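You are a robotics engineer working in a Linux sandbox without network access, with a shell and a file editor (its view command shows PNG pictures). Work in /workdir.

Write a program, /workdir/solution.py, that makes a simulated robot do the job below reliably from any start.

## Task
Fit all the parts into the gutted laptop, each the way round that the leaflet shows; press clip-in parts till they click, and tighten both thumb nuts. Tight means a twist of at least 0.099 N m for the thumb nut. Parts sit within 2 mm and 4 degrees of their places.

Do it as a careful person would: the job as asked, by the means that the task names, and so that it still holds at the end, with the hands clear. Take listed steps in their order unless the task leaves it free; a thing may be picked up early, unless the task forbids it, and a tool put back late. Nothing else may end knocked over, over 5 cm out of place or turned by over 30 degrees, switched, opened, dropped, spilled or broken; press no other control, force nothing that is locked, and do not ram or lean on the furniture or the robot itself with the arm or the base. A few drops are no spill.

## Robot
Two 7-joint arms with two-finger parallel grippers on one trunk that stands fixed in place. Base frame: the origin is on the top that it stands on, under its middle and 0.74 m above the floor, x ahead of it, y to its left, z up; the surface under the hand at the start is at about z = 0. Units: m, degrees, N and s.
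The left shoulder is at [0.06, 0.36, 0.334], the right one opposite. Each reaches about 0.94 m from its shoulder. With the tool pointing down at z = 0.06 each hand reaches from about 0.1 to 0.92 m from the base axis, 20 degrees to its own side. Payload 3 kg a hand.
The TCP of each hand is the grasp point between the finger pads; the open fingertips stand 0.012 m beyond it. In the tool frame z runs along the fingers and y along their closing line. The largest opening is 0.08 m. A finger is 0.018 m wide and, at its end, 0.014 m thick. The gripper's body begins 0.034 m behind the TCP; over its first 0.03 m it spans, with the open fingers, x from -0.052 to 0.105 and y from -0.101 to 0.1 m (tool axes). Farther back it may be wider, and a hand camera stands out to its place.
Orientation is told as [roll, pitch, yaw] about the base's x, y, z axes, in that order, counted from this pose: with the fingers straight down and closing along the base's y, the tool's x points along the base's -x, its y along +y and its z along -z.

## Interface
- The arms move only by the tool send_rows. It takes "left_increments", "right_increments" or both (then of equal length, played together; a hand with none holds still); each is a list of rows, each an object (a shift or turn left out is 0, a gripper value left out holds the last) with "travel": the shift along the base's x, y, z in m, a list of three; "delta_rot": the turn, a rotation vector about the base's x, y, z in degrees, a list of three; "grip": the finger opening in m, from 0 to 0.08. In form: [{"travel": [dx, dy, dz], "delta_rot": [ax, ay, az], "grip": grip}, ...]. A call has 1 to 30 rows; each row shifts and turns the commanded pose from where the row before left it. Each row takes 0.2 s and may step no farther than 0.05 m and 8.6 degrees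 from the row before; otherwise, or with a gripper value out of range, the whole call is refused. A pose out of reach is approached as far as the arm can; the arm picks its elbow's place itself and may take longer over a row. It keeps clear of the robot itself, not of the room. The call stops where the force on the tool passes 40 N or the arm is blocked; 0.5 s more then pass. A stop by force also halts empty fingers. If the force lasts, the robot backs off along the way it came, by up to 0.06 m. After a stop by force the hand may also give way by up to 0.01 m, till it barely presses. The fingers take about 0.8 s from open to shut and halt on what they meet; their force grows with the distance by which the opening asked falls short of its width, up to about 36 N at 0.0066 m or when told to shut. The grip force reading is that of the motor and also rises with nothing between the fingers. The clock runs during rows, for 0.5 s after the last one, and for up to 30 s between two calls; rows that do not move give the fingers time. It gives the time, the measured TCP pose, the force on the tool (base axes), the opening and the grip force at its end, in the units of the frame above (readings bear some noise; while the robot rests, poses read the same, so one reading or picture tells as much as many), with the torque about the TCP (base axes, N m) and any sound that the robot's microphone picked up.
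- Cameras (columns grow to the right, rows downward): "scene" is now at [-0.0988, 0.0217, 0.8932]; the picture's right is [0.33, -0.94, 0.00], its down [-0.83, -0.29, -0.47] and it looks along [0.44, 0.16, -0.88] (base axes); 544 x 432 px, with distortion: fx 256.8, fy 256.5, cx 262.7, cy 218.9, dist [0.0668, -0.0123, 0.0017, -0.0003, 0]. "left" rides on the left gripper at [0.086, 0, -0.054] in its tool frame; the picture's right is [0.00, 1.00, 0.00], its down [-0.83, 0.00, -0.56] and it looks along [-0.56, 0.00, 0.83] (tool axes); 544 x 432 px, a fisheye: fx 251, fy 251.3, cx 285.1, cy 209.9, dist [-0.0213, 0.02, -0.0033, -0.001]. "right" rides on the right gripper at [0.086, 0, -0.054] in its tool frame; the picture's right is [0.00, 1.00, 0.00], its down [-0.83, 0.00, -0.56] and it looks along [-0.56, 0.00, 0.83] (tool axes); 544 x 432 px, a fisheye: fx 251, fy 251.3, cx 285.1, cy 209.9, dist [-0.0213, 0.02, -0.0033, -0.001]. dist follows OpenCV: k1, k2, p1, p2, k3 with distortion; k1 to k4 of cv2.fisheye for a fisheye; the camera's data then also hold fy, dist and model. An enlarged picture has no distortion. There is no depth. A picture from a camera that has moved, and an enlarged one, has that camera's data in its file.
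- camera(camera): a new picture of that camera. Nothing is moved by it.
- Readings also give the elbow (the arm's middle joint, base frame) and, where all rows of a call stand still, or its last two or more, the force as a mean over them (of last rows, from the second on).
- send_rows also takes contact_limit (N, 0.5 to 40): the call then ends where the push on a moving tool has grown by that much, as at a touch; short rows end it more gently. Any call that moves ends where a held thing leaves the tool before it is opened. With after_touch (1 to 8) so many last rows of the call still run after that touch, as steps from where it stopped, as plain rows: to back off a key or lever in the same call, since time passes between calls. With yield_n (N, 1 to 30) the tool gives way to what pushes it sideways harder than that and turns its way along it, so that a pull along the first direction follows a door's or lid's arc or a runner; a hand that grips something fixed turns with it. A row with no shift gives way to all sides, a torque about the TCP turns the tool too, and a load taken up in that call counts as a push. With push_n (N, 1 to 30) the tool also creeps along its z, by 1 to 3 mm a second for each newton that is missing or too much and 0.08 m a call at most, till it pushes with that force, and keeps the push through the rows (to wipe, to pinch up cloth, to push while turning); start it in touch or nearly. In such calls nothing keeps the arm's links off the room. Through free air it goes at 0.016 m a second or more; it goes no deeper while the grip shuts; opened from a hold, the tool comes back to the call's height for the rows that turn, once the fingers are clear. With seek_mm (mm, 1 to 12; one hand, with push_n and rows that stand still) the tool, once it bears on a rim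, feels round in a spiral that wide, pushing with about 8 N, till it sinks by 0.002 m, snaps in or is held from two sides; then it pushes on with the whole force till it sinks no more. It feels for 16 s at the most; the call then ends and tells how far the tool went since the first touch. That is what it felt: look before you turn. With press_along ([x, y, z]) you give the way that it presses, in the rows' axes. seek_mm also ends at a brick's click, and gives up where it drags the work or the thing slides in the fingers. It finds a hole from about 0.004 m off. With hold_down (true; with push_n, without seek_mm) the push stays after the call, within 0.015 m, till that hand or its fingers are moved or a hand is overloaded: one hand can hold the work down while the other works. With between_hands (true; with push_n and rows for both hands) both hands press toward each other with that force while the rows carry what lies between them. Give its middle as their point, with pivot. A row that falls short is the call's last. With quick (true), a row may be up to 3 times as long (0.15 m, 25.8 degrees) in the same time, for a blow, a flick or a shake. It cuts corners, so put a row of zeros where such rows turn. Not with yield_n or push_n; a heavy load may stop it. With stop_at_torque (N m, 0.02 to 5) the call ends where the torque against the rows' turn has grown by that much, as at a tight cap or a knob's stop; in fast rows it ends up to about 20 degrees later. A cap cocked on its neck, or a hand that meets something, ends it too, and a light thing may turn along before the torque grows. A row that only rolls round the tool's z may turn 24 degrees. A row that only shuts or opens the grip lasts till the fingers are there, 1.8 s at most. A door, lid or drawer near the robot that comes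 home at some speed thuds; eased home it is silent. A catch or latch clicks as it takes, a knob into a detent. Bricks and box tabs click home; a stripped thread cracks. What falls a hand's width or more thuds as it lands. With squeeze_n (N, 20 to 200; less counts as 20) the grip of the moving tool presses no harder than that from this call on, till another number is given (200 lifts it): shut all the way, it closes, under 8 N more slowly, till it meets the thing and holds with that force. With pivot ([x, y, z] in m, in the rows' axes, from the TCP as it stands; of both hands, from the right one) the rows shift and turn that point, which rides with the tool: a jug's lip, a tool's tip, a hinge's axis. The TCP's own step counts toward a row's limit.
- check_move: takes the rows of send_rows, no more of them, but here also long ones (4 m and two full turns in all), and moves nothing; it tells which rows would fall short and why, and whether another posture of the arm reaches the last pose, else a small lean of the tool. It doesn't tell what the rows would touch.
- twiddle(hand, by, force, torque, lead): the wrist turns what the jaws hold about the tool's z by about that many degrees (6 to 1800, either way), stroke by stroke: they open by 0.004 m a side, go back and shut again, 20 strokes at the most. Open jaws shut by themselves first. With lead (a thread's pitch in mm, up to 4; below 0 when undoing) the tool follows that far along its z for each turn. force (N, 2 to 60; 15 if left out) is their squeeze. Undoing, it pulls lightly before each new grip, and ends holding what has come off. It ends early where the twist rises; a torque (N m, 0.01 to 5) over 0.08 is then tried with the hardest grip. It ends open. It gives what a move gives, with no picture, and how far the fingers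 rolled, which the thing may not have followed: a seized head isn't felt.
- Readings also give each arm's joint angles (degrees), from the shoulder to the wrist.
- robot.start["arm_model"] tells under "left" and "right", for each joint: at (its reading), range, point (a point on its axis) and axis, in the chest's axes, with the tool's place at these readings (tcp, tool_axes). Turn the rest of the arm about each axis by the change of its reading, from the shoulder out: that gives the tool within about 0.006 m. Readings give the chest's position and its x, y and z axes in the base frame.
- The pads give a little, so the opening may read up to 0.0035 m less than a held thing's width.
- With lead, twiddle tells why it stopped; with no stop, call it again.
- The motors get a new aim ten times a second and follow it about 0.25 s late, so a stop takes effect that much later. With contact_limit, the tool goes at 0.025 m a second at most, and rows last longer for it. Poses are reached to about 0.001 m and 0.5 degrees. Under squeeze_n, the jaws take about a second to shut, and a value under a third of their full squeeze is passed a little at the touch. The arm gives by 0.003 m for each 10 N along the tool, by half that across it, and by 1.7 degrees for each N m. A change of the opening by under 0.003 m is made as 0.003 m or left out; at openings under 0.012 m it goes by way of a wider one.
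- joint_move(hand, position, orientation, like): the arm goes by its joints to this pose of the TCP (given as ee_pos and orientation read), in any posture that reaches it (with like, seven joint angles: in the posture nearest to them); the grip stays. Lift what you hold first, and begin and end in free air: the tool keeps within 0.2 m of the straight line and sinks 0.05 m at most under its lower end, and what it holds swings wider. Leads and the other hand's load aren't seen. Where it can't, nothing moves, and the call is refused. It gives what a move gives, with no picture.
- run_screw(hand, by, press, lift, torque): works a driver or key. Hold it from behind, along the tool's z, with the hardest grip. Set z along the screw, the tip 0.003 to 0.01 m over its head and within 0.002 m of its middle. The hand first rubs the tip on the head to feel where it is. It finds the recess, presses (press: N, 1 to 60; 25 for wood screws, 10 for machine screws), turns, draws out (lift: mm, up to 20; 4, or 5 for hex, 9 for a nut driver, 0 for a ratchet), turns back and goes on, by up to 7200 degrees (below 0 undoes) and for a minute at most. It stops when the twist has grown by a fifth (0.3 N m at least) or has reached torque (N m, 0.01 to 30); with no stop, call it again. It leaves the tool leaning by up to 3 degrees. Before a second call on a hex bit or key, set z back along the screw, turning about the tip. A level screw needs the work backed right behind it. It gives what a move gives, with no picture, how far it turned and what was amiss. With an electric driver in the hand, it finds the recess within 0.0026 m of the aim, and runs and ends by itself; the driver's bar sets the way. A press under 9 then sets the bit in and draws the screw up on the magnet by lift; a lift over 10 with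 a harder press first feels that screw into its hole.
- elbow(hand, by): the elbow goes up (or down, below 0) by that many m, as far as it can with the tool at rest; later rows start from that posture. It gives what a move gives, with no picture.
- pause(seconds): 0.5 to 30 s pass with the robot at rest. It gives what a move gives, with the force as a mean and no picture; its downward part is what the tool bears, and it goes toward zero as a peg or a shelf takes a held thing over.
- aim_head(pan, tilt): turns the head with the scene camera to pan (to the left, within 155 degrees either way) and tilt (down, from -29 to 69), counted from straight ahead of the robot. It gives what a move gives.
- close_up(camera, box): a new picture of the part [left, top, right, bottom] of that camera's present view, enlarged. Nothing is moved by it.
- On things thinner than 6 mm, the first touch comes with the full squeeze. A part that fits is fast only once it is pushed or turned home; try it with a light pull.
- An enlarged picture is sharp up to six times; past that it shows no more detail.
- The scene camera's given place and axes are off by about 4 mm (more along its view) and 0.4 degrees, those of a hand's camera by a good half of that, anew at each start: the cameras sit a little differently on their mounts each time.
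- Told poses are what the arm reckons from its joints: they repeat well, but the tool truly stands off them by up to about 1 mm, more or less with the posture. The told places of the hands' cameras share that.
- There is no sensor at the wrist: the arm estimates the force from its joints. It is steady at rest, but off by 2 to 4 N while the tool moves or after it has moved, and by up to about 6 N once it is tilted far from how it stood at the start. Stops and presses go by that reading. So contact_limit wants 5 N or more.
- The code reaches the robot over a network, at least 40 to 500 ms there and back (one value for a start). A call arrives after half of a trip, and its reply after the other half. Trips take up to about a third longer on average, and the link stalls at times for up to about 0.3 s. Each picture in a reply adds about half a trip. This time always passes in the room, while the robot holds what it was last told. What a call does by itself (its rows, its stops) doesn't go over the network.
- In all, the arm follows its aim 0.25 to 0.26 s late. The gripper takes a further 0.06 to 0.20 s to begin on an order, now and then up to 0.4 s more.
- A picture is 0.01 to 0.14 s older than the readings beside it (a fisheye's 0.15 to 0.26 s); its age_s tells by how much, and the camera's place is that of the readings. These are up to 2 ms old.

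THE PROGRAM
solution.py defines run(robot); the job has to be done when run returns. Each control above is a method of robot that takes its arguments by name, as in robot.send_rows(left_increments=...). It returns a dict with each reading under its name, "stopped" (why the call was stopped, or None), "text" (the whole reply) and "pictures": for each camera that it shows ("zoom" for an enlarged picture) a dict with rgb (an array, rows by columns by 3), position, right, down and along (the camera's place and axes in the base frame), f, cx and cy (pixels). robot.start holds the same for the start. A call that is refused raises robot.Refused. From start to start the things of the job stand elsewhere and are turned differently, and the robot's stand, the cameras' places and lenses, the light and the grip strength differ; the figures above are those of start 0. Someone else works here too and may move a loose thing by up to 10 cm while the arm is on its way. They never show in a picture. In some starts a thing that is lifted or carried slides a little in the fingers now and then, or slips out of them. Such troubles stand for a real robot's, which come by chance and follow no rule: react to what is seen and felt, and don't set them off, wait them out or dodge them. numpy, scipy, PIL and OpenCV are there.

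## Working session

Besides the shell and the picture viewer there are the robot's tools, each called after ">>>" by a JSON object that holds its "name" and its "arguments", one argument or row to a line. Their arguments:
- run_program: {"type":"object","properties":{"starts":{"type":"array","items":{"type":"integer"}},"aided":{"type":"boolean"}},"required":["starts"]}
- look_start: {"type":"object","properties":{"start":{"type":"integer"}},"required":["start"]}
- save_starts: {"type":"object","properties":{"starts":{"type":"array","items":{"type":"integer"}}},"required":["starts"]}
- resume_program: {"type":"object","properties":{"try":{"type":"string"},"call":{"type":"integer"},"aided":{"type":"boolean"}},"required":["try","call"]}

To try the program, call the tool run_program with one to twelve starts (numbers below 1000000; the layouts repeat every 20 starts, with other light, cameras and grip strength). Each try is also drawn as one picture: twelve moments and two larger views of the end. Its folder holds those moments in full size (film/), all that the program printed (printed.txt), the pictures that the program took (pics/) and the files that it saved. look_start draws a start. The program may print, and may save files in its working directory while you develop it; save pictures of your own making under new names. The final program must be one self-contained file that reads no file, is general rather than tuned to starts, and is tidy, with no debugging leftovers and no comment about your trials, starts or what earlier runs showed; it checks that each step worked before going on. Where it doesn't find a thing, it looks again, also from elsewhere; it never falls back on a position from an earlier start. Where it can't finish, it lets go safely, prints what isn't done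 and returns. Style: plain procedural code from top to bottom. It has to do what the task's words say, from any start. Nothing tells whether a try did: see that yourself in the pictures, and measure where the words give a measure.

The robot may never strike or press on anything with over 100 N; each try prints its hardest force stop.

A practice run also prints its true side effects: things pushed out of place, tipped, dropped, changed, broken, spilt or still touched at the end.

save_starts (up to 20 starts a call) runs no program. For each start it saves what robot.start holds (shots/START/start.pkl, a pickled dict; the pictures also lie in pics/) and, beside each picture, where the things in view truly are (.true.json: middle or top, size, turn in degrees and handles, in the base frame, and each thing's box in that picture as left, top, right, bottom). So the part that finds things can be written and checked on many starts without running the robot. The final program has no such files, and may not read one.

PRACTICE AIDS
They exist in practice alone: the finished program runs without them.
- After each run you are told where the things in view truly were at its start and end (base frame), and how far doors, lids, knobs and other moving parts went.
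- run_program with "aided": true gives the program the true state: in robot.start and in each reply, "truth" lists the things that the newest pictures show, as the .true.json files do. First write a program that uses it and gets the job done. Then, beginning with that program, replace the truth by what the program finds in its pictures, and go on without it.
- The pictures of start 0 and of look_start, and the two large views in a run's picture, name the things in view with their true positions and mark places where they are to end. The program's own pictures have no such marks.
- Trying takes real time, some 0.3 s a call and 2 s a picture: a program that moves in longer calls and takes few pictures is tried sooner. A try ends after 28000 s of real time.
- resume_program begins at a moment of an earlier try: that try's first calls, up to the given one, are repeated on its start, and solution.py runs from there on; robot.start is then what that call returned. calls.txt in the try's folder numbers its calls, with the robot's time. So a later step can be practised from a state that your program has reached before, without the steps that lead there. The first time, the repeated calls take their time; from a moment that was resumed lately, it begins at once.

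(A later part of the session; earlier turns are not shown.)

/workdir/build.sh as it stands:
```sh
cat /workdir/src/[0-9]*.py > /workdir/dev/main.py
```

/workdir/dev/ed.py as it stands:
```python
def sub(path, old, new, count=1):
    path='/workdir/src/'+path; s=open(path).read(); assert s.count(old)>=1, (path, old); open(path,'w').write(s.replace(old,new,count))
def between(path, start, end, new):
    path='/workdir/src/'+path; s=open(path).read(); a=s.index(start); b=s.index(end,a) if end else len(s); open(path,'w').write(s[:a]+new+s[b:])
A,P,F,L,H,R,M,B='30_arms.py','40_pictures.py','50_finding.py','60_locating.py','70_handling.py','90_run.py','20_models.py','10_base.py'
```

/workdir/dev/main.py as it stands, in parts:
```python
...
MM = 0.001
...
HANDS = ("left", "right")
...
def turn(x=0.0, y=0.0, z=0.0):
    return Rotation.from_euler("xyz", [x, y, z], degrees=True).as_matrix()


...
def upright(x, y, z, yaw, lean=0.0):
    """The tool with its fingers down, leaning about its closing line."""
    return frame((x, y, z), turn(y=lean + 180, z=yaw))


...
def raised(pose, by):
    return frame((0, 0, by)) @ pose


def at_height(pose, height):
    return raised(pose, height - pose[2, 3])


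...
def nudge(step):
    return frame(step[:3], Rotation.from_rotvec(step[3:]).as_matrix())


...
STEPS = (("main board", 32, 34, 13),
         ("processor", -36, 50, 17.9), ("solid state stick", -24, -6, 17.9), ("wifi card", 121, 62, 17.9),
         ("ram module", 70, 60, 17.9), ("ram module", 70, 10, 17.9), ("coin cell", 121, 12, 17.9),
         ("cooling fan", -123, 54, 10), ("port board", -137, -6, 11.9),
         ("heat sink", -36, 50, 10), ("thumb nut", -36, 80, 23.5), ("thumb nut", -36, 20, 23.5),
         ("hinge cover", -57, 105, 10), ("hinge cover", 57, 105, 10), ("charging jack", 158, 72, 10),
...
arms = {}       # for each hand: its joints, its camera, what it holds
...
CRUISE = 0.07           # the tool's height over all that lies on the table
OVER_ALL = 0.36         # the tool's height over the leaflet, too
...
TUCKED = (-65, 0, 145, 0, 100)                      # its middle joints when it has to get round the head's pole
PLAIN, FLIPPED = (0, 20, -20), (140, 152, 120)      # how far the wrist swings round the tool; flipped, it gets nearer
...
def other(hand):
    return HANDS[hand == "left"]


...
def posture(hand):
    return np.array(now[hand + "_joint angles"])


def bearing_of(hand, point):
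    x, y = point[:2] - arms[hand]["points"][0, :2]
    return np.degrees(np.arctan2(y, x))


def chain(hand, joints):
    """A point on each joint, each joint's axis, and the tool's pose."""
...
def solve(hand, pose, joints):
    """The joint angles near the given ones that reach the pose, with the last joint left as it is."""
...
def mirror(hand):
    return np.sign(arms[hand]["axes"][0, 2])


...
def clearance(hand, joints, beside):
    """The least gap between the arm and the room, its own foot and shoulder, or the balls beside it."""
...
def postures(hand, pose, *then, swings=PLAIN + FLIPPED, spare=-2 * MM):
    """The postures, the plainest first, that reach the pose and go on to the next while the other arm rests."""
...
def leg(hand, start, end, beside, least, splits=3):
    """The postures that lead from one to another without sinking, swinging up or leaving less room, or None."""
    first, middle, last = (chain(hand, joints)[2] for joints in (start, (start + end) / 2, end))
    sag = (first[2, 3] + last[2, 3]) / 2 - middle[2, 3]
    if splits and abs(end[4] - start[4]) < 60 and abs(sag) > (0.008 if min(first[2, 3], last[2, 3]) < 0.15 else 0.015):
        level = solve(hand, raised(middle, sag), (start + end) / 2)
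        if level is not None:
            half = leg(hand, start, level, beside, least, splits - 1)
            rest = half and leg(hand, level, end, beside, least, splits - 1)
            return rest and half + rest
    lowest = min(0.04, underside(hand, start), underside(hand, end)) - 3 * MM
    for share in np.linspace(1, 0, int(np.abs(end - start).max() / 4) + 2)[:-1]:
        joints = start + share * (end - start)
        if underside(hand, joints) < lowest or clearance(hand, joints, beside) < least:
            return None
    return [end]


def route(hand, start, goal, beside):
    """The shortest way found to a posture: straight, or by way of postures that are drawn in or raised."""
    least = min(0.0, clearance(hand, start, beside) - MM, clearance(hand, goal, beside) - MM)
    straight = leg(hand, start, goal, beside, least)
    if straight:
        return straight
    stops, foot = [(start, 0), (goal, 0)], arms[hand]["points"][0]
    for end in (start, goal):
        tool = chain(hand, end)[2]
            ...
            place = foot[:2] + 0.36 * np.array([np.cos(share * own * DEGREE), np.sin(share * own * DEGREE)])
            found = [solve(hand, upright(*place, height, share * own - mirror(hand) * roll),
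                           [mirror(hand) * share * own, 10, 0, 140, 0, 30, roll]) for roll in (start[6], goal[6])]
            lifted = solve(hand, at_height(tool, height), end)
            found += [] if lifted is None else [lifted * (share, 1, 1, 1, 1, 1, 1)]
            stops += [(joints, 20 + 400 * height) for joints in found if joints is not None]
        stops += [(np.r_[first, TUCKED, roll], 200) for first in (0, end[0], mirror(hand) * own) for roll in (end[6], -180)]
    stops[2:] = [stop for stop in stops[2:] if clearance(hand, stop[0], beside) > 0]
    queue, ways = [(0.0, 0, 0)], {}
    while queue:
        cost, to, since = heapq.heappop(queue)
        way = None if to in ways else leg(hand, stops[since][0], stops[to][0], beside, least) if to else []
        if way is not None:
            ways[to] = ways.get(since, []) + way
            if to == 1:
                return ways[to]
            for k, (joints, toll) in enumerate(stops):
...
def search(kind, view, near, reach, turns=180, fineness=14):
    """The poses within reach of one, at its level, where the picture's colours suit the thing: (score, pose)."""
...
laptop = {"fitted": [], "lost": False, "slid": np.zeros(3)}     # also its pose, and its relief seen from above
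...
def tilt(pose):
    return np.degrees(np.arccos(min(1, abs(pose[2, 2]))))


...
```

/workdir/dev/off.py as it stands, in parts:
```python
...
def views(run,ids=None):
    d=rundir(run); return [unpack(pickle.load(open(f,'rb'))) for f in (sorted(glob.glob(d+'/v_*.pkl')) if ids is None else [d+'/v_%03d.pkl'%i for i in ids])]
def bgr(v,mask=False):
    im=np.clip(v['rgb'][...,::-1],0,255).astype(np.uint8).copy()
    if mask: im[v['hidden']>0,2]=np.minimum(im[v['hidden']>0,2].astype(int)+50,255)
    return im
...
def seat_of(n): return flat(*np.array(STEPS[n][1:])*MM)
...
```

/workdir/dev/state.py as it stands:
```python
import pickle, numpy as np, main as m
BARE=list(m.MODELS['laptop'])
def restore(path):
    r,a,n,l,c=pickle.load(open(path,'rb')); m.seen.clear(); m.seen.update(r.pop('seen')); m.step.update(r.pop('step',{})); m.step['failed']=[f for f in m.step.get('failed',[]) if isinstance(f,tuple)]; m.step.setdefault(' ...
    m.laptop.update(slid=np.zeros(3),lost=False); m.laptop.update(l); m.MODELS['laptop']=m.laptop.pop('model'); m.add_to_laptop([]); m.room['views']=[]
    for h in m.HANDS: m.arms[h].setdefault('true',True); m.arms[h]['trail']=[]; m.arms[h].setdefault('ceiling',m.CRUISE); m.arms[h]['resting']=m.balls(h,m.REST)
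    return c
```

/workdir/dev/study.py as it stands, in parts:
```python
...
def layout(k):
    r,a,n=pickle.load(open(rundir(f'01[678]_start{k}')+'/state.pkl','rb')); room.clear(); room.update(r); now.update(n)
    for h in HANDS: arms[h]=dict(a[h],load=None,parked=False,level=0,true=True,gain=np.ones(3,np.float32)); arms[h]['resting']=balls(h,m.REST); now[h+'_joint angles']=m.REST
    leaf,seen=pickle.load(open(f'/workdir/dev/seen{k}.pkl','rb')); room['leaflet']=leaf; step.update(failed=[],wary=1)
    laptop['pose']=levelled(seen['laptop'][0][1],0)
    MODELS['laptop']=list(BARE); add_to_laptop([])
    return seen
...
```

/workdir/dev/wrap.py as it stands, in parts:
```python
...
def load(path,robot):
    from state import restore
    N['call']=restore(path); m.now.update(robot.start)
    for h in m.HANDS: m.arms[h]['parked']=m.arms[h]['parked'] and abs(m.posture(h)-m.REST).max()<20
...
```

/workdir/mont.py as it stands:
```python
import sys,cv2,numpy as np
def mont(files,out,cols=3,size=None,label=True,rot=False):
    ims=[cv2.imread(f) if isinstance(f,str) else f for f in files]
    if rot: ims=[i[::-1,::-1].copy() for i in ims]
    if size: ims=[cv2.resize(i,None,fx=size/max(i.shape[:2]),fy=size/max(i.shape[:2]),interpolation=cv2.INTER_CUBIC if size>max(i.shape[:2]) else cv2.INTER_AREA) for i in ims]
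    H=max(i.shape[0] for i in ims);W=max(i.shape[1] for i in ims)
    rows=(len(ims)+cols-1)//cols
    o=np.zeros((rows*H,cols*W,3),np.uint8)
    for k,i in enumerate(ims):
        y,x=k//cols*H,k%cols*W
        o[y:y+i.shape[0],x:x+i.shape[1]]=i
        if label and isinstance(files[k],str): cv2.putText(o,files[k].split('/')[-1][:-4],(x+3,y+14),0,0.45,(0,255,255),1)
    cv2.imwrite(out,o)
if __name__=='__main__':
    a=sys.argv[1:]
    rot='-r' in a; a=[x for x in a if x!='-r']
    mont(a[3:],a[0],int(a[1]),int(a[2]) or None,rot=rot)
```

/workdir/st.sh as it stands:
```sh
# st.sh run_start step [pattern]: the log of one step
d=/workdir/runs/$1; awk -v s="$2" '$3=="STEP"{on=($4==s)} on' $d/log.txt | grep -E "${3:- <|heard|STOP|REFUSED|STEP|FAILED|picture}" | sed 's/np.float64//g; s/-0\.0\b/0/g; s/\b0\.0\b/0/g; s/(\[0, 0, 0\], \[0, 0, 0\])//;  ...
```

```bash
cd /workdir; awk '$3=="STEP"{on=($4==6)} on' runs/062_start33/log.txt | grep -E "<locate|SAY|fit (pick|settle)|<best" | sed 's/±([^)]*)//; s/^ *//; s/  */ /g' | cut -c1-160 | head -24; echo; W=170 sh st.sh 062_start30 3 ' <|heard|STOP|STEP|FAILED|SAY|check_load' | grep -v fit_part | sed 's/±([^)]*)//' | head -60
```

```text
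589 585 fit settle v 101 (380.22 -72.96 0.04 | -15.18 -11.38 -83.67) d (-1.29 1.49 -2.05 | -1.01 -0.61 0.12) share 0.66
589 585 fit settle v 101 (381.91 -71.40 -0.29 | -0.00 -0.00 -86.65) d (-0.81 0.98 0.01 | -0.00 -0.00 0.08) share 0.51
589 585 fit settle v 101 (376.99 -76.45 13.75 | 0.00 -0.00 -86.69) d (-1.51 1.88 0.05 | 0.00 -0.00 0.04) share 0.50
589 585 <locate 4.3s ('coin cell', '(381.91 -71.40 -0.29 | -0.00 -0.00 -86.65)')
589 586 <best_plan 0.1s (1.9, 'right', -57, '(0.00 -0.00 13.00 | 180.00 0.00 -0.00)', True, 32)
589 586 <best_plan 0.0s None
593 588 fit settle v 102 (381.12 -72.13 0.65 | 0.72 1.41 -58.24) d (0.18 -1.06 0.94 | 0.72 1.41 -1.59) share 0.22
593 588 fit settle v 102 (380.85 -72.07 -0.29 | 0.00 0.00 -58.54) d (-0.07 -0.16 0.01 | 0.00 0.00 -0.28) share 0.24
593 588 fit settle v 102 (382.67 -74.21 13.71 | 0.00 0.00 -58.53) d (-0.17 0.17 0.01 | 0.00 0.00 -0.27) share 0.23
593 588 SAY Trouble: the coin cell is not where it was.
601 599 fit settle v 105 (539.05 203.28 11.17 | 0.38 -2.59 -91.28) d (0.24 0.18 -0.42 | 0.36 -2.52 -0.38) share 0.55
601 599 fit settle v 105 (543.64 201.22 -0.40 | 0.01 -0.01 -91.27) d (-0.42 -0.39 0.00 | 0.01 -0.01 -0.00) share 0.50
601 599 fit settle v 105 (538.11 203.87 13.60 | 0.00 -0.01 -91.35) d (0.08 0.13 -0.00 | 0.00 -0.01 -0.08) share 0.53
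601 599 <locate 10.7s ('coin cell', '(538.11 203.87 13.60 | 0.00 -0.01 -91.35)')
601 599 <best_plan 0.2s (0.6, 'right', -91, '(0.00 -0.00 13.00 | 180.00 0.00 -0.00)', True, 32)
601 599 <best_plan 0.0s None
607 604 fit settle v 106 (538.83 205.02 11.38 | -1.22 -0.48 -91.20) d (-1.16 0.69 -2.21 | -1.22 -0.47 0.15) share 0.21
607 604 fit settle v 106 (539.56 210.82 -0.27 | -0.00 0.00 -91.16) d (-0.25 0.43 0.03 | -0.00 0.00 0.05) share 0.27
607 604 fit settle v 106 (538.74 204.08 13.71 | 0.00 0.00 -91.01) d (-0.14 -0.10 0.01 | 0.00 0.00 0.20) share 0.21
607 604 SAY Trouble: the coin cell is not where it was.
612 611 fit settle v 107 (516.44 189.54 10.03 | 0.44 -0.65 -91.64) d (-0.12 0.65 -0.35 | 0.43 -0.62 -0.59) share 0.48
612 611 fit settle v 107 (517.49 188.69 -0.36 | 0.00 -0.00 -91.53) d (-0.33 0.18 0.04 | 0.00 -0.00 0.11) share 0.48
612 611 fit settle v 107 (515.99 189.82 13.57 | 0.00 -0.00 -91.84) d (0.16 -0.12 -0.03 | 0.00 -0.00 -0.21) share 0.48
612 611 <locate 7.2s ('coin cell', '(515.99 189.82 13.57 | 0.00 -0.00 -91.84)')

351 STEP 3 wifi card
357 <locate ('wifi card', '(206.94 -334.64 13.90 | 0.00 -0.00 -87.67)')
357 <best_plan (10.8, 'left', -88, '(-0.00 -1.41 13.60 | 180.00 15.00 90.00)', True, 34)
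357 <best_plan (3.5, 'left', -88, '(0.00 5.14 13.40 | 180.00 15.00 90.00)', False, 34)
362 <clear_place (388.00 560.00 -0.20 | 0.00 0.00 45.00)
382 <pick (0.32 -0.50 -0.16 | 0.29 -0.08 -0.04)
404 <lay_down 
409 <locate ('wifi card', '(388.21 559.49 -0.08 | -0.00 -0.01 45.26)')
409 <best_plan (0.4, 'left', 45, '(0.00 0.00 11.70 | 180.00 0.00 90.00)', True, 34)
409 <best_plan None
433 fit check_load v 73 (388.74 559.30 58.01 | -0.09 -0.12 45.27) d (0.22 -0.34 0.42 | -0.08 -0.12 0.06)  share 0.85
433 fit check_load v 73 (388.63 559.44 58.20 | -0.07 -0.33 45.35) d (0.25 -0.16 0.61 | -0.05 -0.33 0.14)  share 0.89
433 fit check_load v 73 (388.87 559.19 57.93 | -0.27 -0.31 45.33) d (0.23 -0.51 0.34 | -0.25 -0.31 0.12)  share 0.88
433 <pick (0.13 0.00 0.39 | -0.12 -0.09 0.03)
438 fit check_load v 74 (353.17 -72.73 57.84 | 0.07 -0.04 -89.77) d (-0.08 -0.03 0.05 | -0.11 -0.03 0.02)  share 0.25
438 fit check_load v 74 (353.17 -73.19 57.93 | 0.23 0.12 -90.19) d (0.38 -0.02 0.14 | 0.05 0.12 -0.41)  share 0.31
438 fit check_load v 74 (353.91 -72.91 59.06 | 2.78 -0.15 -89.73) d (0.10 0.71 1.26 | 2.60 -0.14 0.06)  share 0.40
443 fit check_load v 76 (352.59 -74.46 39.95 | 0.02 -0.04 -89.79) d (0.16 -0.11 0.16 | -0.16 -0.03 -0.00)  share 0.41
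443 fit check_load v 76 (352.67 -74.73 40.05 | -0.10 -0.47 -89.30) d (0.43 -0.02 0.26 | -0.28 -0.46 0.49)  share 0.40
443 fit check_load v 76 (352.58 -74.67 39.24 | -8.60 0.41 -90.13) d (0.36 -0.12 -0.56 | -8.78 0.42 -0.35)  share 0.57
450 fit check_load v 78 (352.34 -74.33 28.36 | 0.11 0.02 -89.81) d (0.32 0.04 -0.04 | -0.08 0.02 -0.02)  share 0.15
450 fit check_load v 78 (352.13 -74.28 29.21 | 0.31 -0.33 -89.60) d (0.28 -0.16 0.82 | 0.13 -0.32 0.19)  share 0.29
450 fit check_load v 78 (352.68 -74.15 29.83 | 1.33 0.19 -90.08) d (0.14 0.39 1.44 | 1.15 0.20 -0.29)  share 0.31
450 <set_in TROUBLE the wifi card has slid too far in the fingers
450 SAY Trouble: the wifi card has slid too far in the fingers.
454 join l 10.0 (394.4 498.4 81.4) [-0.4, -0.1, -60.3] F [-1.1, -0.2, -0.7] gap 0 gf 26.8 STOP stopped (left hand): the held thing left the tool; the commanded pose is no
454 <lay_down TROUBLE the left arm was stopped: stopped (left hand): the held thing left the tool; the commanded pose is now the measured one
454 SAY Trouble: the left arm was stopped: stopped (left hand): the held thing left the tool; the commanded pose is now the measured one.
456 <locate ('wifi card', '(393.53 501.98 -0.08 | -0.00 -0.01 30.78)')
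456 <best_plan (13.8, 'left', 31, '(-0.00 -1.41 13.60 | -180.00 -15.00 -90.00)', True, 34)
456 <best_plan (0.4, 'left', 31, '(-0.00 0.00 11.50 | 180.00 0.00 180.00)', False, 42)
458 <clear_place (360.00 560.00 -0.20 | 0.00 0.00 0.00)
475 send l ([0, 0, 3.0]) (393.4 502.5 12.8) [-0.1, 0.3, 31.1] F [-0.6, -0.1, -1.7] gap 0.042 gf 0.1 STOP stopped in row 2 (left hand): the force on the tool passed its li
480 <pick (-0.08 0.16 1.37 | -0.18 -0.28 0.17)
489 send l ([0, 0, -2.5]) (359.9 560.2 12.6) [0, 0, -0.2] F [0.2, 0.5, 0.1] gap 0.0288 gf 34.0 STOP stopped in row 4 (left hand): the force on the tool passed its limit a
491 <lay_down 
494 <locate ('wifi card', '(360.46 559.18 -0.07 | 0.00 -0.01 -0.24)')
494 <best_plan (1.0, 'left', 0, '(-0.00 -0.00 11.70 | 180.00 0.00 -90.00)', True, 34)
494 <best_plan None
518 fit check_load v 86 (361.53 560.30 57.48 | -0.17 0.36 0.05) d (0.60 0.32 0.39 | -0.13 0.36 0.09)  share 0.95
518 fit check_load v 86 (361.54 560.12 57.65 | -0.26 0.76 0.21) d (0.61 0.15 0.56 | -0.22 0.76 0.25)  share 0.95
518 fit check_load v 86 (361.53 560.28 57.53 | -0.20 0.74 0.21) d (0.60 0.30 0.44 | -0.16 0.74 0.25)  share 0.94
518 <pick (-0.13 -0.61 0.62 | -0.36 0.17 0.15)
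519 join l 4.0 (387.9 211.8 144.5) [0.2, -0.5, 32.1] F [-1.8, -0.8, -1.7] gap 0 gf 27.0 STOP stopped (left hand): the held thing left the tool; the commanded pose is now 
519 <set_in TROUBLE the left arm was stopped: stopped (left hand): the held thing left the tool; the commanded pose is now the measured one
519 SAY Trouble: the left arm was stopped: stopped (left hand): the held thing left the tool; the commanded pose is now the measured one.
536 SAY Looking all over the table for the wifi card.
584 <locate ('wifi card', '(370.71 377.40 13.80 | 0.00 0.00 -81.16)')
584 <best_plan (4.9, 'left', -81, '(-0.00 -0.00 11.70 | 180.00 0.00 -90.00)', True, 34)
584 <best_plan None
587 <pick TROUBLE the wifi card is not where it was
587 SAY Trouble: the wifi card is not where it was.
604 SAY Looking all over the table for the wifi card.
661 SAY Looking all over the table for the wifi card.
698 <locate TROUBLE the wifi card is nowhere to be seen
698 SAY Trouble: the wifi card is nowhere to be seen.
698 SAY Looking all over the table for the wifi card.
756 SAY Looking all over the table for the wifi card.
793 <locate TROUBLE the wifi card is nowhere to be seen
793 SAY Trouble: the wifi card is nowhere to be seen.
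```

```bash
cd /workdir; grep -E "<calibrate|<find_laptop|<slide|SAY|STEP (0|15)" runs/062_start29/log.txt | sed 's/±([^)]*)//; s/^ *//; s/  */ /g' | cut -c1-200 | head -22
```

```text
50 240 <calibrate TROUBLE the right hand has no clear way to its aim
50 240 SAY Trouble: the right hand has no clear way to its aim.
52 241 <calibrate TROUBLE the right hand has no clear way to its aim
52 241 SAY Trouble: the right hand has no clear way to its aim.
54 242 <calibrate TROUBLE the right hand has no clear way to its aim
54 242 SAY Trouble: the right hand has no clear way to its aim.
88 263 <calibrate TROUBLE the left hand does not feel the laptop's floor
88 263 SAY Trouble: the left hand does not feel the laptop's floor.
92 268 <find_laptop 4.8s (253.39 510.39 1.77 | 0.02 0.13 -88.75)
123 292 <calibrate 24.3s ('left', '(1.46 0.33 2.51 | -0.04 -0.10 0.29)', '(253.89 508.89 0.20 | 0.00 0.00 -89.17)')
123 292 STEP 0 main board
574 589 <find_laptop 5.1s (254.09 508.82 0.03 | 0.06 -0.00 -89.05)
594 605 <find_laptop 4.2s (292.54 510.28 0.55 | 0.17 -0.11 -91.28)
594 605 <slide_laptop 21.4s [0.04 0.001 0. ]
1252 1205 STEP 15 hard disk
1261 1211 <find_laptop 6.0s (292.95 509.90 0.14 | 0.10 -0.09 -91.11)
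1261 1213 <slide_laptop 7.3s [0.04 0.001 0. ]
1261 1213 SAY Trouble: no hand reaches the place of the hard disk.
1265 1217 <find_laptop 3.9s (292.95 510.16 0.29 | 0.10 -0.07 -91.09)
1265 1218 <slide_laptop 5.0s [0.04 0.001 0. ]
1265 1218 SAY Trouble: no hand reaches the place of the hard disk.
1269 1222 <find_laptop 4.5s (293.02 509.97 0.03 | 0.08 -0.10 -91.11)
```

```bash
cd /workdir/dev; grep -E "picture (100|101|103|104) " ../runs/062_start33/log.txt; grep -E "picture (87|88|89|90|91) " ../runs/062_start30/log.txt; cat > t_m3.py <<'E'
from off import *
ims=[cv2.resize(bgr(v),(408,408),interpolation=cv2.INTER_AREA) for v in views('062_start33',[100,101,103])+views('062_start30',[74,78,87])]
cv2.imwrite('/workdir/o.png',np.vstack([np.hstack(ims[:3]),np.hstack(ims[3:])]))
E
python t_m3.py
```

```text
 566   570 picture 100 right [0.293 0.192 0.021] 0.054358163637717755
 589   583 picture 101 right [ 0.311 -0.149  0.008] 0.16
 595   590 picture 103 right [ 0.379 -0.074  0.003] 0.16
 597   594 picture 104 right [ 0.379 -0.074  0.003] 0.16
 521   552 picture 87 left [0.388 0.211 0.   ] 0.16
 523   555 picture 88 left [0.388 0.211 0.   ] 0.16
 525   559 picture 89 left [0.26  0.282 0.014] 0.16
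 527   563 picture 90 left [0.26  0.282 0.014] 0.16
 530   567 picture 91 left [ 0.195 -0.225  0.013] 0.16
```

View /workdir/o.png

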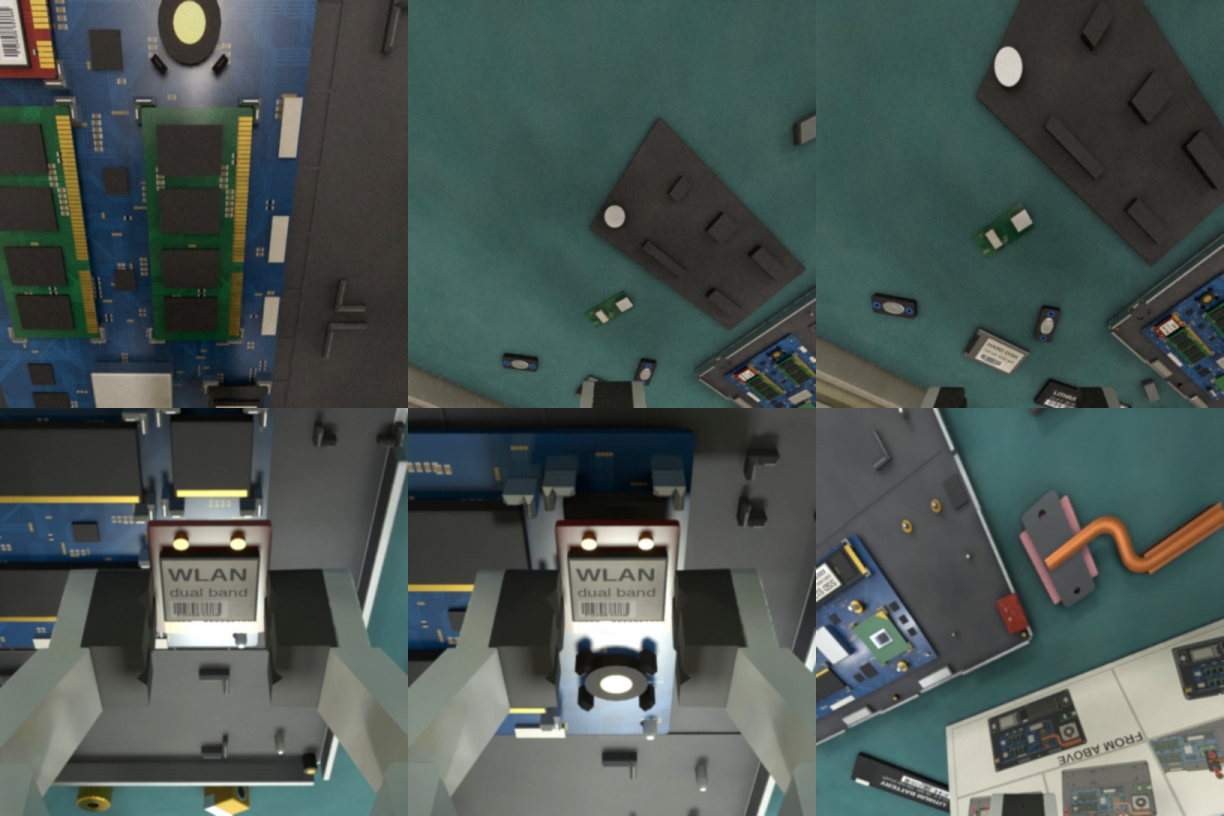

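```bash
cd /workdir; cat > dev/t_m4.py <<'E'
import re,glob,sys,collections,numpy as np
Z=[];high=[];drops=[]
for f in sorted(sum([glob.glob(f'/workdir/runs/{r}_start*/log.txt') for r in sys.argv[1:]],[])):
    step='';prev={};loaded=False
    for l in open(f):
        if ' STEP ' in l: step=l.split('STEP')[1].strip()
        g=re.search(r'(join|send) ([lr]) .* t ([\d.]+) \(([-\d. ]+)\).* gap ([\d.]+) gf ([\d.]+)',l)
        if not g: continue
        p=np.array(g[4].split(),float); t=float(g[3]); h=g[2]
        held=float(g[6])>30 and float(g[5])>0.005
        if g[1]=='join' and held and h in prev:
            Z.append((p[2],np.linalg.norm(p-prev[h][0]),t-prev['t']))
            if p[2]>100: high.append((f.split('/')[3][4:],step,int(p[2])))
        if 'held thing left' in l: drops.append((f.split('/')[3],step,g[1],p.round().tolist(),'moved %.0f in %.1fs'%(np.linalg.norm(p-prev[h][0]),t-prev['t'])))
        prev[h]=(p,t); prev['t']=t
Z=np.array(Z); print(len(Z),'joins with load; z>100:',(Z[:,0]>100).sum(),'z>200:',(Z[:,0]>200).sum(),'path per start %.1f m'%(Z[:,1].sum()/1e3/len(set(d[0] for d in drops)|{0})), 'median speed',np.median(Z[:,1]/Z[:,2]))
d=collections.defaultdict(list)
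for a,b,c in high: d[(a,b)].append(c)
print('; '.join('%s %s %s'%(*k,v) for k,v in d.items()))
for x in drops: print(*x)
E
python dev/t_m4.py 050 061 062
```

```text
1249 joins with load; z>100: 125 z>200: 36 path per start 25.5 m median speed 80.40045173311914
start1 0 main board [112, 149, 150, 111, 150, 149]; start12 12 hinge cover [111, 149, 150, 113, 112, 149, 109, 150]; start13 8 port board [150]; start13 12 hinge cover [149]; start14 13 hinge cover [113, 149, 150, 114, 116, 149]; start15 0 main board [276, 380, 483]; start15 7 cooling fan [111, 149]; start15 14 charging jack [483, 484, 379, 277, 225, 173]; start15 16 battery [150]; start16 9 heat sink [149, 122]; start17 16 battery [110, 150, 114]; start7 16 battery [110, 150, 113]; start10 0 main board [149, 646, 149, 106]; start11 16 battery [149]; start12 0 main board [110, 149]; start12 17 speaker [150]; start18 0 main board [390, 260, 145]; start18 8 port board [150]; start18 17 speaker [149, 229, 310, 389, 222, 106]; start4 0 main board [149]; start4 7 cooling fan [149]; start4 8 port board [150]; start22 10 thumb nut [150, 109]; start23 0 main board [110, 150, 123]; start24 0 main board [150]; start24 7 cooling fan [150]; start27 16 battery [110, 150, 117]; start29 0 main board [229, 389, 255, 140]; start29 16 battery [110, 150, 117]; start29 18 speaker [276, 380, 483, 304, 135]; start30 0 main board [149, 645, 149, 105]; start30 3 wifi card [149, 129, 119, 110, 149, 110, 109, 149]; start33 8 port board [149]; start33 14 charging jack [111, 164, 283, 213, 646, 502, 358, 213]; start34 0 main board [109, 150]; start35 0 main board [276, 379, 483]; start35 14 charging jack [390, 390, 390, 230, 149]; start35 16 battery [149]; start35 17 speaker [109, 130, 149]; start36 9 heat sink [149, 122]; start37 16 battery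 [109, 149, 118]
050_start13 7 cooling fan join [264.0, 657.0, 71.0] moved 146 in 2.3s
050_start13 16 battery join [371.0, -280.0, 71.0] moved 499 in 3.4s
050_start17 8 port board send [70.0, 147.0, 70.0] moved 44 in 1.4s
061_start18 7 cooling fan send [339.0, 384.0, 37.0] moved 0 in 0.9s
061_start6 0 main board join [414.0, 330.0, 70.0] moved 302 in 2.3s
061_start6 0 main board join [371.0, 194.0, 71.0] moved 146 in 2.8s
061_start6 10 thumb nut send [100.0, -179.0, 70.0] moved 61 in 1.5s
062_start24 16 battery join [450.0, 46.0, 71.0] moved 97 in 2.7s
062_start27 7 cooling fan join [405.0, 572.0, 73.0] moved 252 in 3.8s
062_start27 17 speaker join [484.0, 192.0, 70.0] moved 152 in 1.8s
062_start30 3 wifi card join [394.0, 498.0, 81.0] moved 316 in 2.3s
062_start30 3 wifi card join [388.0, 212.0, 144.0] moved 357 in 3.3s
062_start34 8 port board send [389.0, -73.0, 70.0] moved 44 in 1.4s
062_start35 0 main board join [318.0, 192.0, 71.0] moved 449 in 3.3s
062_start35 9 heat sink join [367.0, 361.0, 71.0] moved 117 in 2.0s
062_start37 15 hard disk join [520.0, 172.0, 70.0] moved 137 in 3.2s
062_start37 16 battery join [423.0, 350.0, 151.0] moved 89 in 1.7s
```

```bash
cd /workdir; for a in "062_start30 0" "062_start35 0" "062_start29 0" "062_start29 18" "061_start18 17" "062_start27 16"; do set -- $a; echo "== $a"; awk -v s="$2" '$3=="STEP"{on=($4==s)} on' runs/$1/log.txt | grep -E "join.*gf 3|REFUSED|<best_plan.*\(|<clear|<lay" | sed -E 's/^ *([0-9]+) +[0-9]+ /\1 /; s/ t [0-9.]+//; s/ F \[.*//; s/ it found.*//' | cut -c1-110 | head -14; done
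```

```text
== 062_start30 0
121 <best_plan 1.2s (3.6, 'left', -40, '(-19.00 -0.00 20.30 | 180.00 0.00 -0.00)', True, 38)
142 join l  1.0 (274.5 560.5 80.1) [0.1, 3.8, 140.4]
143 joint_move REFUSED
143 joint_move REFUSED
143 join l  0.0 (317.9 605.1 60.0) [-10.5, -2.4, 111.9]
144 join l  2.0 (376.1 595.9 62.0) [-12.4, -5.9, 81.3]
145 join l  2.0 (395.5 492.2 79.9) [0.1, 0.0, 21.6]
146 join l  3.0 (394.8 492.6 149.7) [0.1, -0.2, 22.6]
147 join l  0.0 (295.8 360.1 645.8) [-0.1, 0.1, -44.8]
148 join l  1.0 (286.4 80.4 149.9) [0.0, -0.1, 110.6]
149 joint_move REFUSED
149 join l  8.0 (317.3 69.5 105.7) [-3.3, -3.7, 100.5]
150 join l  3.0 (323.6 34.0 70.4) [-0.1, 0.0, 90.2]
179 <best_plan 0.1s (0.0, 'left', -90, '(-19.00 0.00 23.30 | 180.00 0.00 180.00)', None, 0)
== 062_start35 0
120 <best_plan 0.0s (2.0, 'left', 147, '(-19.00 0.00 20.30 | 180.00 0.00 180.00)', True, 38)
142 join l  1.0 (394.7 555.5 276.9) [4.4, -1.6, 45.7]
143 join l  0.0 (367.5 443.7 379.9) [3.8, 0.9, -4.9]
144 join l  2.0 (260.6 359.8 483.7) [0.0, 0.1, -57.8]
145 join l  4.0 (317.9 192.0 71.2) [0.3, 0.2, -91.2]
146 join l  2.0 (351.4 148.9 200.4) [0.0, -0.1, -35.9]
147 <best_plan 0.0s (0.7, 'right', -91, '(-19.00 -0.00 20.30 | 180.00 0.00 -0.00)', True, 38)
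148 join l  1.0 (296.4 360.5 646.4) [-0.1, -0.1, -44.7]
172 join r  2.0 (315.8 192.5 70.1) [-0.1, -0.1, 89.0]
201 <best_plan 0.5s (0.1, 'right', -91, '(-19.00 0.00 23.30 | 180.00 0.00 60.00)', None, 0)
== 062_start29 0
125 <best_plan 0.1s (3.5, 'left', -16, '(-19.00 -0.00 20.30 | 180.00 0.00 -0.00)', True, 38)
145 join l  2.0 (114.6 814.1 229.7) [0.3, -1.1, 163.0]
146 join l  1.0 (110.1 716.5 389.5) [-0.1, -0.2, 162.4]
147 joint_move REFUSED
147 join l  4.0 (371.0 745.0 255.5) [-38.1, 6.7, 112.9]
148 joint_move REFUSED
148 join l  6.0 (363.4 668.5 140.3) [-28.5, -5.3, 107.7]
149 joint_move REFUSED
149 join l  7.0 (329.8 593.9 92.2) [-15.1, -6.5, 100.8]
150 join l  1.0 (287.7 496.0 69.9) [0.1, -0.3, 91.0]
177 <best_plan 0.7s (3.0, 'left', -89, '(-19.00 0.00 23.30 | 180.00 0.00 60.00)', None, 0)
== 062_start29 18
1458 join l  1.0 (336.1 536.4 150.2) [0.0, -0.1, 32.7]
1461 <best_plan 0.0s (9.2, 'left', -77, '(-0.00 -1.41 19.10 | 180.00 15.00 90.00)', True, 36)
1483 join l  1.0 (444.7 415.3 276.8) [-7.6, -5.9, -154.3]
1484 join l  0.0 (368.4 426.5 380.3) [-6.2, -2.2, -149.0]
1485 join l  1.0 (252.3 414.3 483.1) [0.1, 0.1, -145.9]
1486 joint_move REFUSED
1486 join l  0.0 (523.1 351.6 304.5) [-30.2, -32.2, 8.3]
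1487 joint_move REFUSED
1487 join l  2.0 (447.0 407.4 135.7) [-26.8, 8.6, 93.6]
1488 joint_move REFUSED
1488 join l  1.0 (340.1 401.6 76.5) [-6.4, 6.5, 139.0]
1489 join l  0.0 (217.0 364.1 69.9) [-0.4, -15.2, 179.3]
1515 <best_plan 0.9s (5.7, 'right', -91, '(-2.70 -4.68 24.10 | 180.00 15.00 60.00)', None, 0)
== 061_start18 17
1449 <best_plan 0.0s (0.1, 'right', -90, '(153.75 19.00 26.70 | 180.00 0.00 -0.00)', None, 0)
1449 <best_plan 0.0s (0.1, 'right', -90, '(153.75 19.00 26.70 | 180.00 0.00 -0.00)', None, 0)
1449 <best_plan 0.0s (0.4, 'right', -90, '(-19.00 98.75 26.70 | 180.00 0.00 -90.00)', None, 0)
1449 <best_plan 0.0s (0.4, 'right', -90, '(-19.00 98.75 26.70 | 180.00 0.00 -90.00)', None, 0)
1451 <best_plan 0.0s (9.9, 'left', 148, '(-0.00 -1.41 19.10 | 180.00 15.00 90.00)', True, 36)
1478 join l  1.0 (515.7 14.8 149.4) [4.5, -3.2, 60.3]
1479 join l  0.0 (471.2 42.5 229.7) [4.2, 2.5, 59.8]
1480 join l  1.0 (416.5 88.5 310.3) [2.3, 2.4, 58.5]
1481 join l  0.0 (351.3 147.9 389.7) [0.0, 0.0, 57.8]
1482 joint_move REFUSED
1482 join l  1.0 (482.4 159.1 222.9) [-12.6, 33.9, 96.3]
1483 joint_move REFUSED
1483 join l  2.0 (420.4 301.6 106.2) [-7.9, 19.3, 132.9]
1484 join l  2.0 (219.9 349.4 70.3) [0.0, -15.0, 159.8]
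== 062_start27 16
1375 join r  2.0 (462.1 180.5 213.8) [-0.9, 2.0, 123.3]
1376 join r  1.0 (531.0 -25.1 358.0) [-0.8, 1.3, 96.7]
1377 join r  0.0 (478.1 -230.1 501.7) [0.4, -0.3, 70.5]
1378 join r  1.0 (295.5 -359.3 646.1) [0.0, -0.1, 45.0]
1382 <best_plan 0.1s (3.1, 'left', 112, '(0.00 -0.00 15.70 | 180.00 0.00 -0.00)', True, 68)
1405 joint_move REFUSED
1405 join l  11.0 (432.3 504.2 117.9) [-8.1, -17.3, 20.2]
1406 joint_move REFUSED
1406 join l  4.0 (367.5 519.3 85.5) [-8.1, -12.1, 55.2]
1407 join l  2.0 (297.2 457.6 70.7) [-0.3, 0.2, 88.5]
1436 <best_plan 1.0s (3.0, 'left', -92, '(0.00 0.00 21.10 | 180.00 0.00 60.00)', None, 0)
1455 join l  1.0 (325.5 508.2 100.4) [-0.1, -0.1, 58.7]
1458 <best_plan 2.5s (3.4, 'left', -92, '(-0.00 0.00 21.10 | 180.00 0.00 180.00)', None, 0)
1476 join l  5.0 (353.8 455.7 100.1) [0.0, -0.2, -1.8]
```

```bash
cd /workdir/dev; cat > t_m5.py <<'E'
from study import *
layout(0); hand='left'; side=1; foot=arms[hand]['points'][0]
for z in (0.07,0.11):
  for r in (0.22,0.25,0.28,0.31,0.34,0.38):
    s=''; q=np.array([0,10,0,140,0,30,-100.])
    for swing in range(0,161,20):
        out=swing/140; roll=-100+swing
        q=np.r_[q[:6],roll]
        q2=solve(hand,upright(foot[0]+r,foot[1],z,0+swing-roll),q)
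        if q2 is None: s+=' | None'; break
        q=q2; s+=' | %d %d %d %d %d c%.0f'%(*q[[0,2,3,4,5]],clearance(hand,q,arms['right']['resting'])*1e3)
    print(z,r,s)
E
python t_m5.py
```

```text
0.07 0.22  | None
0.07 0.25  | None
0.07 0.28  | None
0.07 0.31  | None
0.07 0.34  | 15 -19 134 -161 -24 c54 | None
0.07 0.38  | 15 -20 126 -160 -28 c19 | None
0.11 0.22  | None
0.11 0.25  | None
0.11 0.28  | None
0.11 0.31  | None
0.11 0.34  | 25 -30 135 -161 -29 c74 | None
0.11 0.38  | None
```

```bash
cd /workdir/dev; sed -i 's/side=1;/side=mirror(hand);/; s/roll=-100+swing/roll=side*(swing-30)/; s/0+swing-roll/swing-side*roll/' t_m5.py; python t_m5.py
```

```text
0.07 0.22  | None
0.07 0.25  | None
0.07 0.28  | None
0.07 0.31  | 0 0 171 0 7 c20 | 69 -60 169 28 8 c17 | 86 -71 166 57 16 c11 | None
0.07 0.34  | 0 0 165 0 9 c45 | 52 -44 164 28 11 c51 | 79 -65 161 56 19 c41 | None
0.07 0.38  | 0 0 158 0 12 c46 | 42 -36 157 27 14 c46 | 72 -60 154 56 23 c46 | None
0.11 0.22  | None
0.11 0.25  | None
0.11 0.28  | None
0.11 0.31  | None
0.11 0.34  | 0 0 166 0 18 c40 | -59 67 165 28 20 c46 | -73 87 162 58 32 c33 | None
0.11 0.38  | 0 0 159 0 19 c66 | 90 -84 158 28 22 c66 | 94 -83 155 57 35 c66 | None
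```

```bash
cd /workdir/dev; cat > t_m5.py <<'E'
from study import *
layout(0); hand='left'; side=mirror(hand); foot=arms[hand]['points'][0]
for j2 in (0,5,10,15,20,25):
  for j4 in (150,155,160,165):
    s=''
    for w in (0,75,147):
        q=np.array([0,j2,0,j4,w,0,-45.]); T=chain(hand,q)[2]
        s+=' | r %.0f y %.0f z %.0f tilt %.0f c%.0f'%(norm(T[:2,3]-foot[:2])*1e3,(T[1,3]-foot[1])*1e3,T[2,3]*1e3,tilt(T),clearance(hand,q,arms['right']['resting'])*1e3)
    print(j2,j4,s)
print(arms[hand]['range'].tolist())
E
python t_m5.py
```

```text
0 150  | r 526 y 0 z 223 tilt 30 c10 | r 477 y 85 z 191 tilt 30 c49 | r 389 y 48 z 143 tilt 30 c91
0 155  | r 487 y 0 z 186 tilt 25 c25 | r 436 y 85 z 159 tilt 25 c68 | r 344 y 48 z 118 tilt 25 c93
0 160  | r 445 y 0 z 153 tilt 20 c44 | r 393 y 85 z 131 tilt 20 c75 | r 297 y 48 z 98 tilt 20 c66
0 165  | r 400 y 0 z 123 tilt 15 c50 | r 348 y 85 z 106 tilt 15 c50 | r 249 y 48 z 81 tilt 15 c26
5 150  | r 514 y 0 z 178 tilt 25 c-3 | r 463 y 85 z 150 tilt 25 c40 | r 371 y 48 z 110 tilt 25 c88
5 155  | r 472 y 0 z 144 tilt 20 c16 | r 419 y 85 z 122 tilt 20 c64 | r 324 y 48 z 89 tilt 20 c93
5 160  | r 427 y 0 z 115 tilt 15 c39 | r 374 y 85 z 98 tilt 15 c75 | r 275 y 48 z 73 tilt 15 c53
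5 165  | r 380 y 0 z 89 tilt 10 c50 | r 327 y 85 z 78 tilt 10 c50 | r 226 y 48 z 61 tilt 10 c8
10 150  | r 498 y 0 z 134 tilt 20 c-13 | r 445 y 85 z 111 tilt 20 c36 | r 350 y 48 z 78 tilt 20 c87
10 155  | r 454 y 0 z 104 tilt 15 c11 | r 400 y 85 z 87 tilt 15 c64 | r 301 y 48 z 62 tilt 15 c79
10 160  | r 407 y 0 z 78 tilt 10 c33 | r 353 y 85 z 67 tilt 10 c75 | r 252 y 48 z 50 tilt 10 c34
10 165  | r 357 y 0 z 57 tilt 5 c50 | r 305 y 85 z 51 tilt 5 c49 | r 202 y 48 z 43 tilt 5 c-11
15 150  | r 479 y 0 z 91 tilt 15 c-18 | r 425 y 85 z 74 tilt 15 c35 | r 326 y 48 z 49 tilt 15 c85
15 155  | r 432 y 0 z 65 tilt 10 c4 | r 377 y 85 z 54 tilt 10 c65 | r 277 y 48 z 37 tilt 10 c58
15 160  | r 383 y 0 z 44 tilt 5 c30 | r 329 y 85 z 38 tilt 5 c72 | r 227 y 48 z 30 tilt 5 c13
15 165  | r 332 y 0 z 27 tilt 0 c50 | r 280 y 85 z 27 tilt 0 c38 | r 177 y 48 z 27 tilt 0 c-32
20 150  | r 456 y 0 z 50 tilt 10 c-24 | r 401 y 85 z 39 tilt 10 c37 | r 301 y 48 z 22 tilt 10 c82
20 155  | r 407 y 0 z 29 tilt 5 c2 | r 352 y 85 z 23 tilt 5 c67 | r 250 y 48 z 15 tilt 5 c36
20 160  | r 356 y 0 z 12 tilt 0 c31 | r 303 y 85 z 12 tilt 0 c62 | r 200 y 48 z 12 tilt 0 c-9
20 165  | r 304 y 0 z -1 tilt 5 c50 | r 254 y 85 z 5 tilt 5 c28 | r 151 y 48 z 13 tilt 5 c-53
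25 150  | r 430 y 0 z 12 tilt 5 c-26 | r 374 y 85 z 6 tilt 5 c39 | r 273 y 48 z -3 tilt 5 c59
25 155  | r 379 y 0 z -6 tilt 0 c3 | r 325 y 85 z -6 tilt 0 c72 | r 222 y 48 z -6 tilt 0 c14
25 160  | r 327 y 0 z -18 tilt 5 c36 | r 275 y 85 z -12 tilt 5 c49 | r 172 y 48 z -4 tilt 5 c-31
25 165  | r 274 y 0 z -26 tilt 10 c50 | r 226 y 85 z -15 tilt 10 c18 | r 124 y 48 z 2 tilt 10 c-73
[[-164.0, 164.0], [-99.0, 99.0], [-164.0, 164.0], [6.0, 174.0], [-164.0, 164.0], [-33.0, 179.0], [-209.0, 119.0]]
```

```bash
cd /workdir; cat > dev/t_m6.py <<'E'
from off import *
rows=[]; t0=time.time()
only=pickle.load(open('/tmp/high.pkl','rb')) if len(sys.argv)>1 else None
for f in only or sorted(glob.glob('/workdir/runs/06[12]_start*/ck_picked*.pkl')):
    restore(f); n=int(f.split('picked')[1][:-4])
    hand=[h for h in HANDS if arms[h]['load']][0]; load=arms[hand]['load']
    if not load['exact']: continue
    tool=laptop['pose']@seat_of(n)@inv(load['pose']); t=time.time(); way=None
    for swings in (PLAIN,FLIPPED):
        for q in postures(hand,at_height(tool,CRUISE),tool,swings=swings):
            way=way or route(hand,posture(hand),q,arms[other(hand)]['resting'])
    if not way: print(f[14:],'no way'); rows.append((f,9)); continue
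    pts=[posture(hand)]+way; T=[chain(hand,a+(b-a)*s)[2] for a,b in zip(pts,pts[1:]) for s in np.linspace(0,1,6)]
    z=max(p[2,3] for p in T); rows.append((f,z))
    if z>0.1 or only: print(f[14:-4],STEPS[n][0],'z %.0f tilt %.0f legs %d %.1fs'%(z*1e3,max(map(tilt,T)),len(way),time.time()-t))
print(len(rows),time.time()-t0)
if not only: pickle.dump([f for f,z in rows if z>0.1],open('/tmp/high.pkl','wb'))
E
cd dev; python t_m6.py | tail -1; cd ..; cat > /tmp/e.py <<'E'
exec(open('/workdir/dev/ed.py').read())
between(A,'def route(hand','    queue, ways = [(0.0','''def stations(hand, start, goal):
    """Postures by way of which the arm may go: raised, drawn in, tucked, or, with a load, low with the wrist straight."""
    foot, side, rolls = arms[hand]["points"][0], mirror(hand), (start[6], goal[6])
    for end in (start, goal):
        tool = chain(hand, end)[2]
        own = bearing_of(hand, tool[:3, 3])
        for height, share in itertools.product({max(tool[2, 3], z) for z in (CRUISE, 0.15, OVER_ALL + 0.03)}, (1, 0.5)):
            x, y, _ = foot + turn(z=share * own) @ (0.36, 0, 0)
            for roll in rolls:
                yield solve(hand, upright(x, y, height, share * own - side * roll), [side * share * own, 10, 0, 140, 0, 30, roll])
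            lifted = solve(hand, at_height(tool, height), end)
            yield None if lifted is None else lifted * (share, 1, 1, 1, 1, 1, 1)
        for first, roll in itertools.product((0, end[0], side * own), (end[6], -180)):
            yield np.r_[first, TUCKED, roll]
        for share, second, roll in itertools.product((1, 0.5, 0), (6, 0), rolls) if arms[hand]["load"] else ():
            yield np.r_[side * share * own, second, 0, 164, end[4], 0, roll]


def route(hand, start, goal, beside):
    """The shortest way found to a posture, straight or by stations; with a load, the lowest."""
    least = min(0.0, clearance(hand, start, beside) - MM, clearance(hand, goal, beside) - MM)
    straight = leg(hand, start, goal, beside, least)
    if straight:
        return straight
    stops = [(start, 0), (goal, 0)] + [
        (joints, 20 + (4000 if arms[hand]["load"] else 400) * max(0, chain(hand, joints)[2][2, 3] - CRUISE))
        for joints in stations(hand, start, goal) if joints is not None and clearance(hand, joints, beside) > 0]
''')
sub(A,'''    sag = (first[2, 3] + last[2, 3]) / 2 - middle[2, 3]
    if splits and abs(end[4] - start[4]) < 60 and abs(sag) > (0.008 if min(first[2, 3], last[2, 3]) < 0.15 else 0.015):
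        level = solve(hand, raised(middle, sag), (start + end) / 2)
''','''    sag, cant = (first[2, 3] + last[2, 3]) / 2 - middle[2, 3], np.cross((first[2, :3] + last[2, :3]) / 2, middle[2, :3])
    uneven = abs(sag) > (0.008 if min(first[2, 3], last[2, 3]) < 0.15 else 0.015) or arms[hand]["load"] and norm(cant) > 0.07
    if splits and abs(end[4] - start[4]) < 60 and uneven:
        level = solve(hand, raised(middle, sag) @ nudge(np.r_[0, 0, 0, cant]), (start + end) / 2)
''')
E
cd dev; python t_m6.py x > /tmp/before.txt; cd ..; python /tmp/e.py; sh build.sh; cd dev; python t_m6.py x > /tmp/after.txt; paste /tmp/before.txt /tmp/after.txt | sed -E 's/\t[^ ]+ [a-z ]+ z/  ->  z/'
```

```text
453 37.44806170463562
061_start1/ck_picked0 main board z 150 tilt 17 legs 4 0.9s  ->  z 150 tilt 17 legs 4 1.5s
061_start10/ck_picked0.pkl no way  ->  z 93 tilt 16 legs 6 1.1s
061_start11/ck_picked16 battery z 150 tilt 0 legs 2 0.1s  ->  z 72 tilt 0 legs 2 0.3s
061_start12/ck_picked0 main board z 150 tilt 28 legs 3 0.4s  ->  z 70 tilt 28 legs 6 0.4s
061_start12/ck_picked12 hinge cover z 150 tilt 30 legs 2 0.4s  ->  z 72 tilt 12 legs 2 0.4s
061_start12/ck_picked17 speaker z 150 tilt 0 legs 2 0.2s  ->  z 72 tilt 0 legs 2 0.2s
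061_start18/ck_picked0 main board z 390 tilt 38 legs 2 0.7s  ->  z 72 tilt 12 legs 2 0.2s
061_start18/ck_picked17 speaker z 390 tilt 35 legs 6 0.8s  ->  z 72 tilt 15 legs 4 0.5s
061_start18/ck_picked8 port board z 150 tilt 5 legs 2 0.2s  ->  z 115 tilt 21 legs 2 0.5s
061_start4/ck_picked0 main board z 150 tilt 5 legs 2 0.2s  ->  z 150 tilt 5 legs 2 0.5s
061_start4/ck_picked7 cooling fan z 150 tilt 0 legs 3 0.3s  ->  z 150 tilt 0 legs 3 0.4s
061_start4/ck_picked8 port board z 150 tilt 0 legs 2 0.3s  ->  z 72 tilt 0 legs 2 0.4s
062_start23/ck_picked0 main board z 150 tilt 20 legs 3 0.4s  ->  z 72 tilt 11 legs 3 0.5s
062_start24/ck_picked0 main board z 150 tilt 6 legs 2 0.2s  ->  z 150 tilt 6 legs 2 0.5s
062_start24/ck_picked7 cooling fan z 150 tilt 0 legs 3 0.3s  ->  z 150 tilt 0 legs 3 0.4s
062_start29/ck_picked0 main board z 390 tilt 38 legs 3 0.8s  ->  z 70 tilt 16 legs 2 0.5s
062_start29/ck_picked16 battery z 150 tilt 19 legs 3 0.5s  ->  z 73 tilt 19 legs 2 0.7s
062_start29/ck_picked18 speaker z 483 tilt 41 legs 4 0.9s  ->  z 71 tilt 23 legs 3 0.8s
062_start30/ck_picked0.pkl no way  ->  z 87 tilt 10 legs 9 1.3s
062_start30/ck_picked3 wifi card z 150 tilt 0 legs 3 0.3s  ->  z 129 tilt 16 legs 3 0.9s
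062_start33/ck_picked8 port board z 150 tilt 6 legs 2 0.3s  ->  z 116 tilt 20 legs 2 0.6s
062_start34/ck_picked0 main board z 150 tilt 8 legs 4 1.1s  ->  z 87 tilt 10 legs 5 0.5s
062_start35/ck_picked16 battery z 150 tilt 1 legs 2 0.1s  ->  z 71 tilt 1 legs 2 0.1s
062_start35/ck_picked17 speaker z 150 tilt 15 legs 7 0.5s  ->  z 87 tilt 15 legs 7 0.3s
062_start36/ck_picked9 heat sink z 150 tilt 20 legs 2 0.3s  ->  z 72 tilt 12 legs 2 0.4s
062_start37/ck_picked16 battery z 150 tilt 19 legs 2 0.3s  ->  z 71 tilt 11 legs 2 0.4s
26 12.090494155883789	26 14.582741498947144
```

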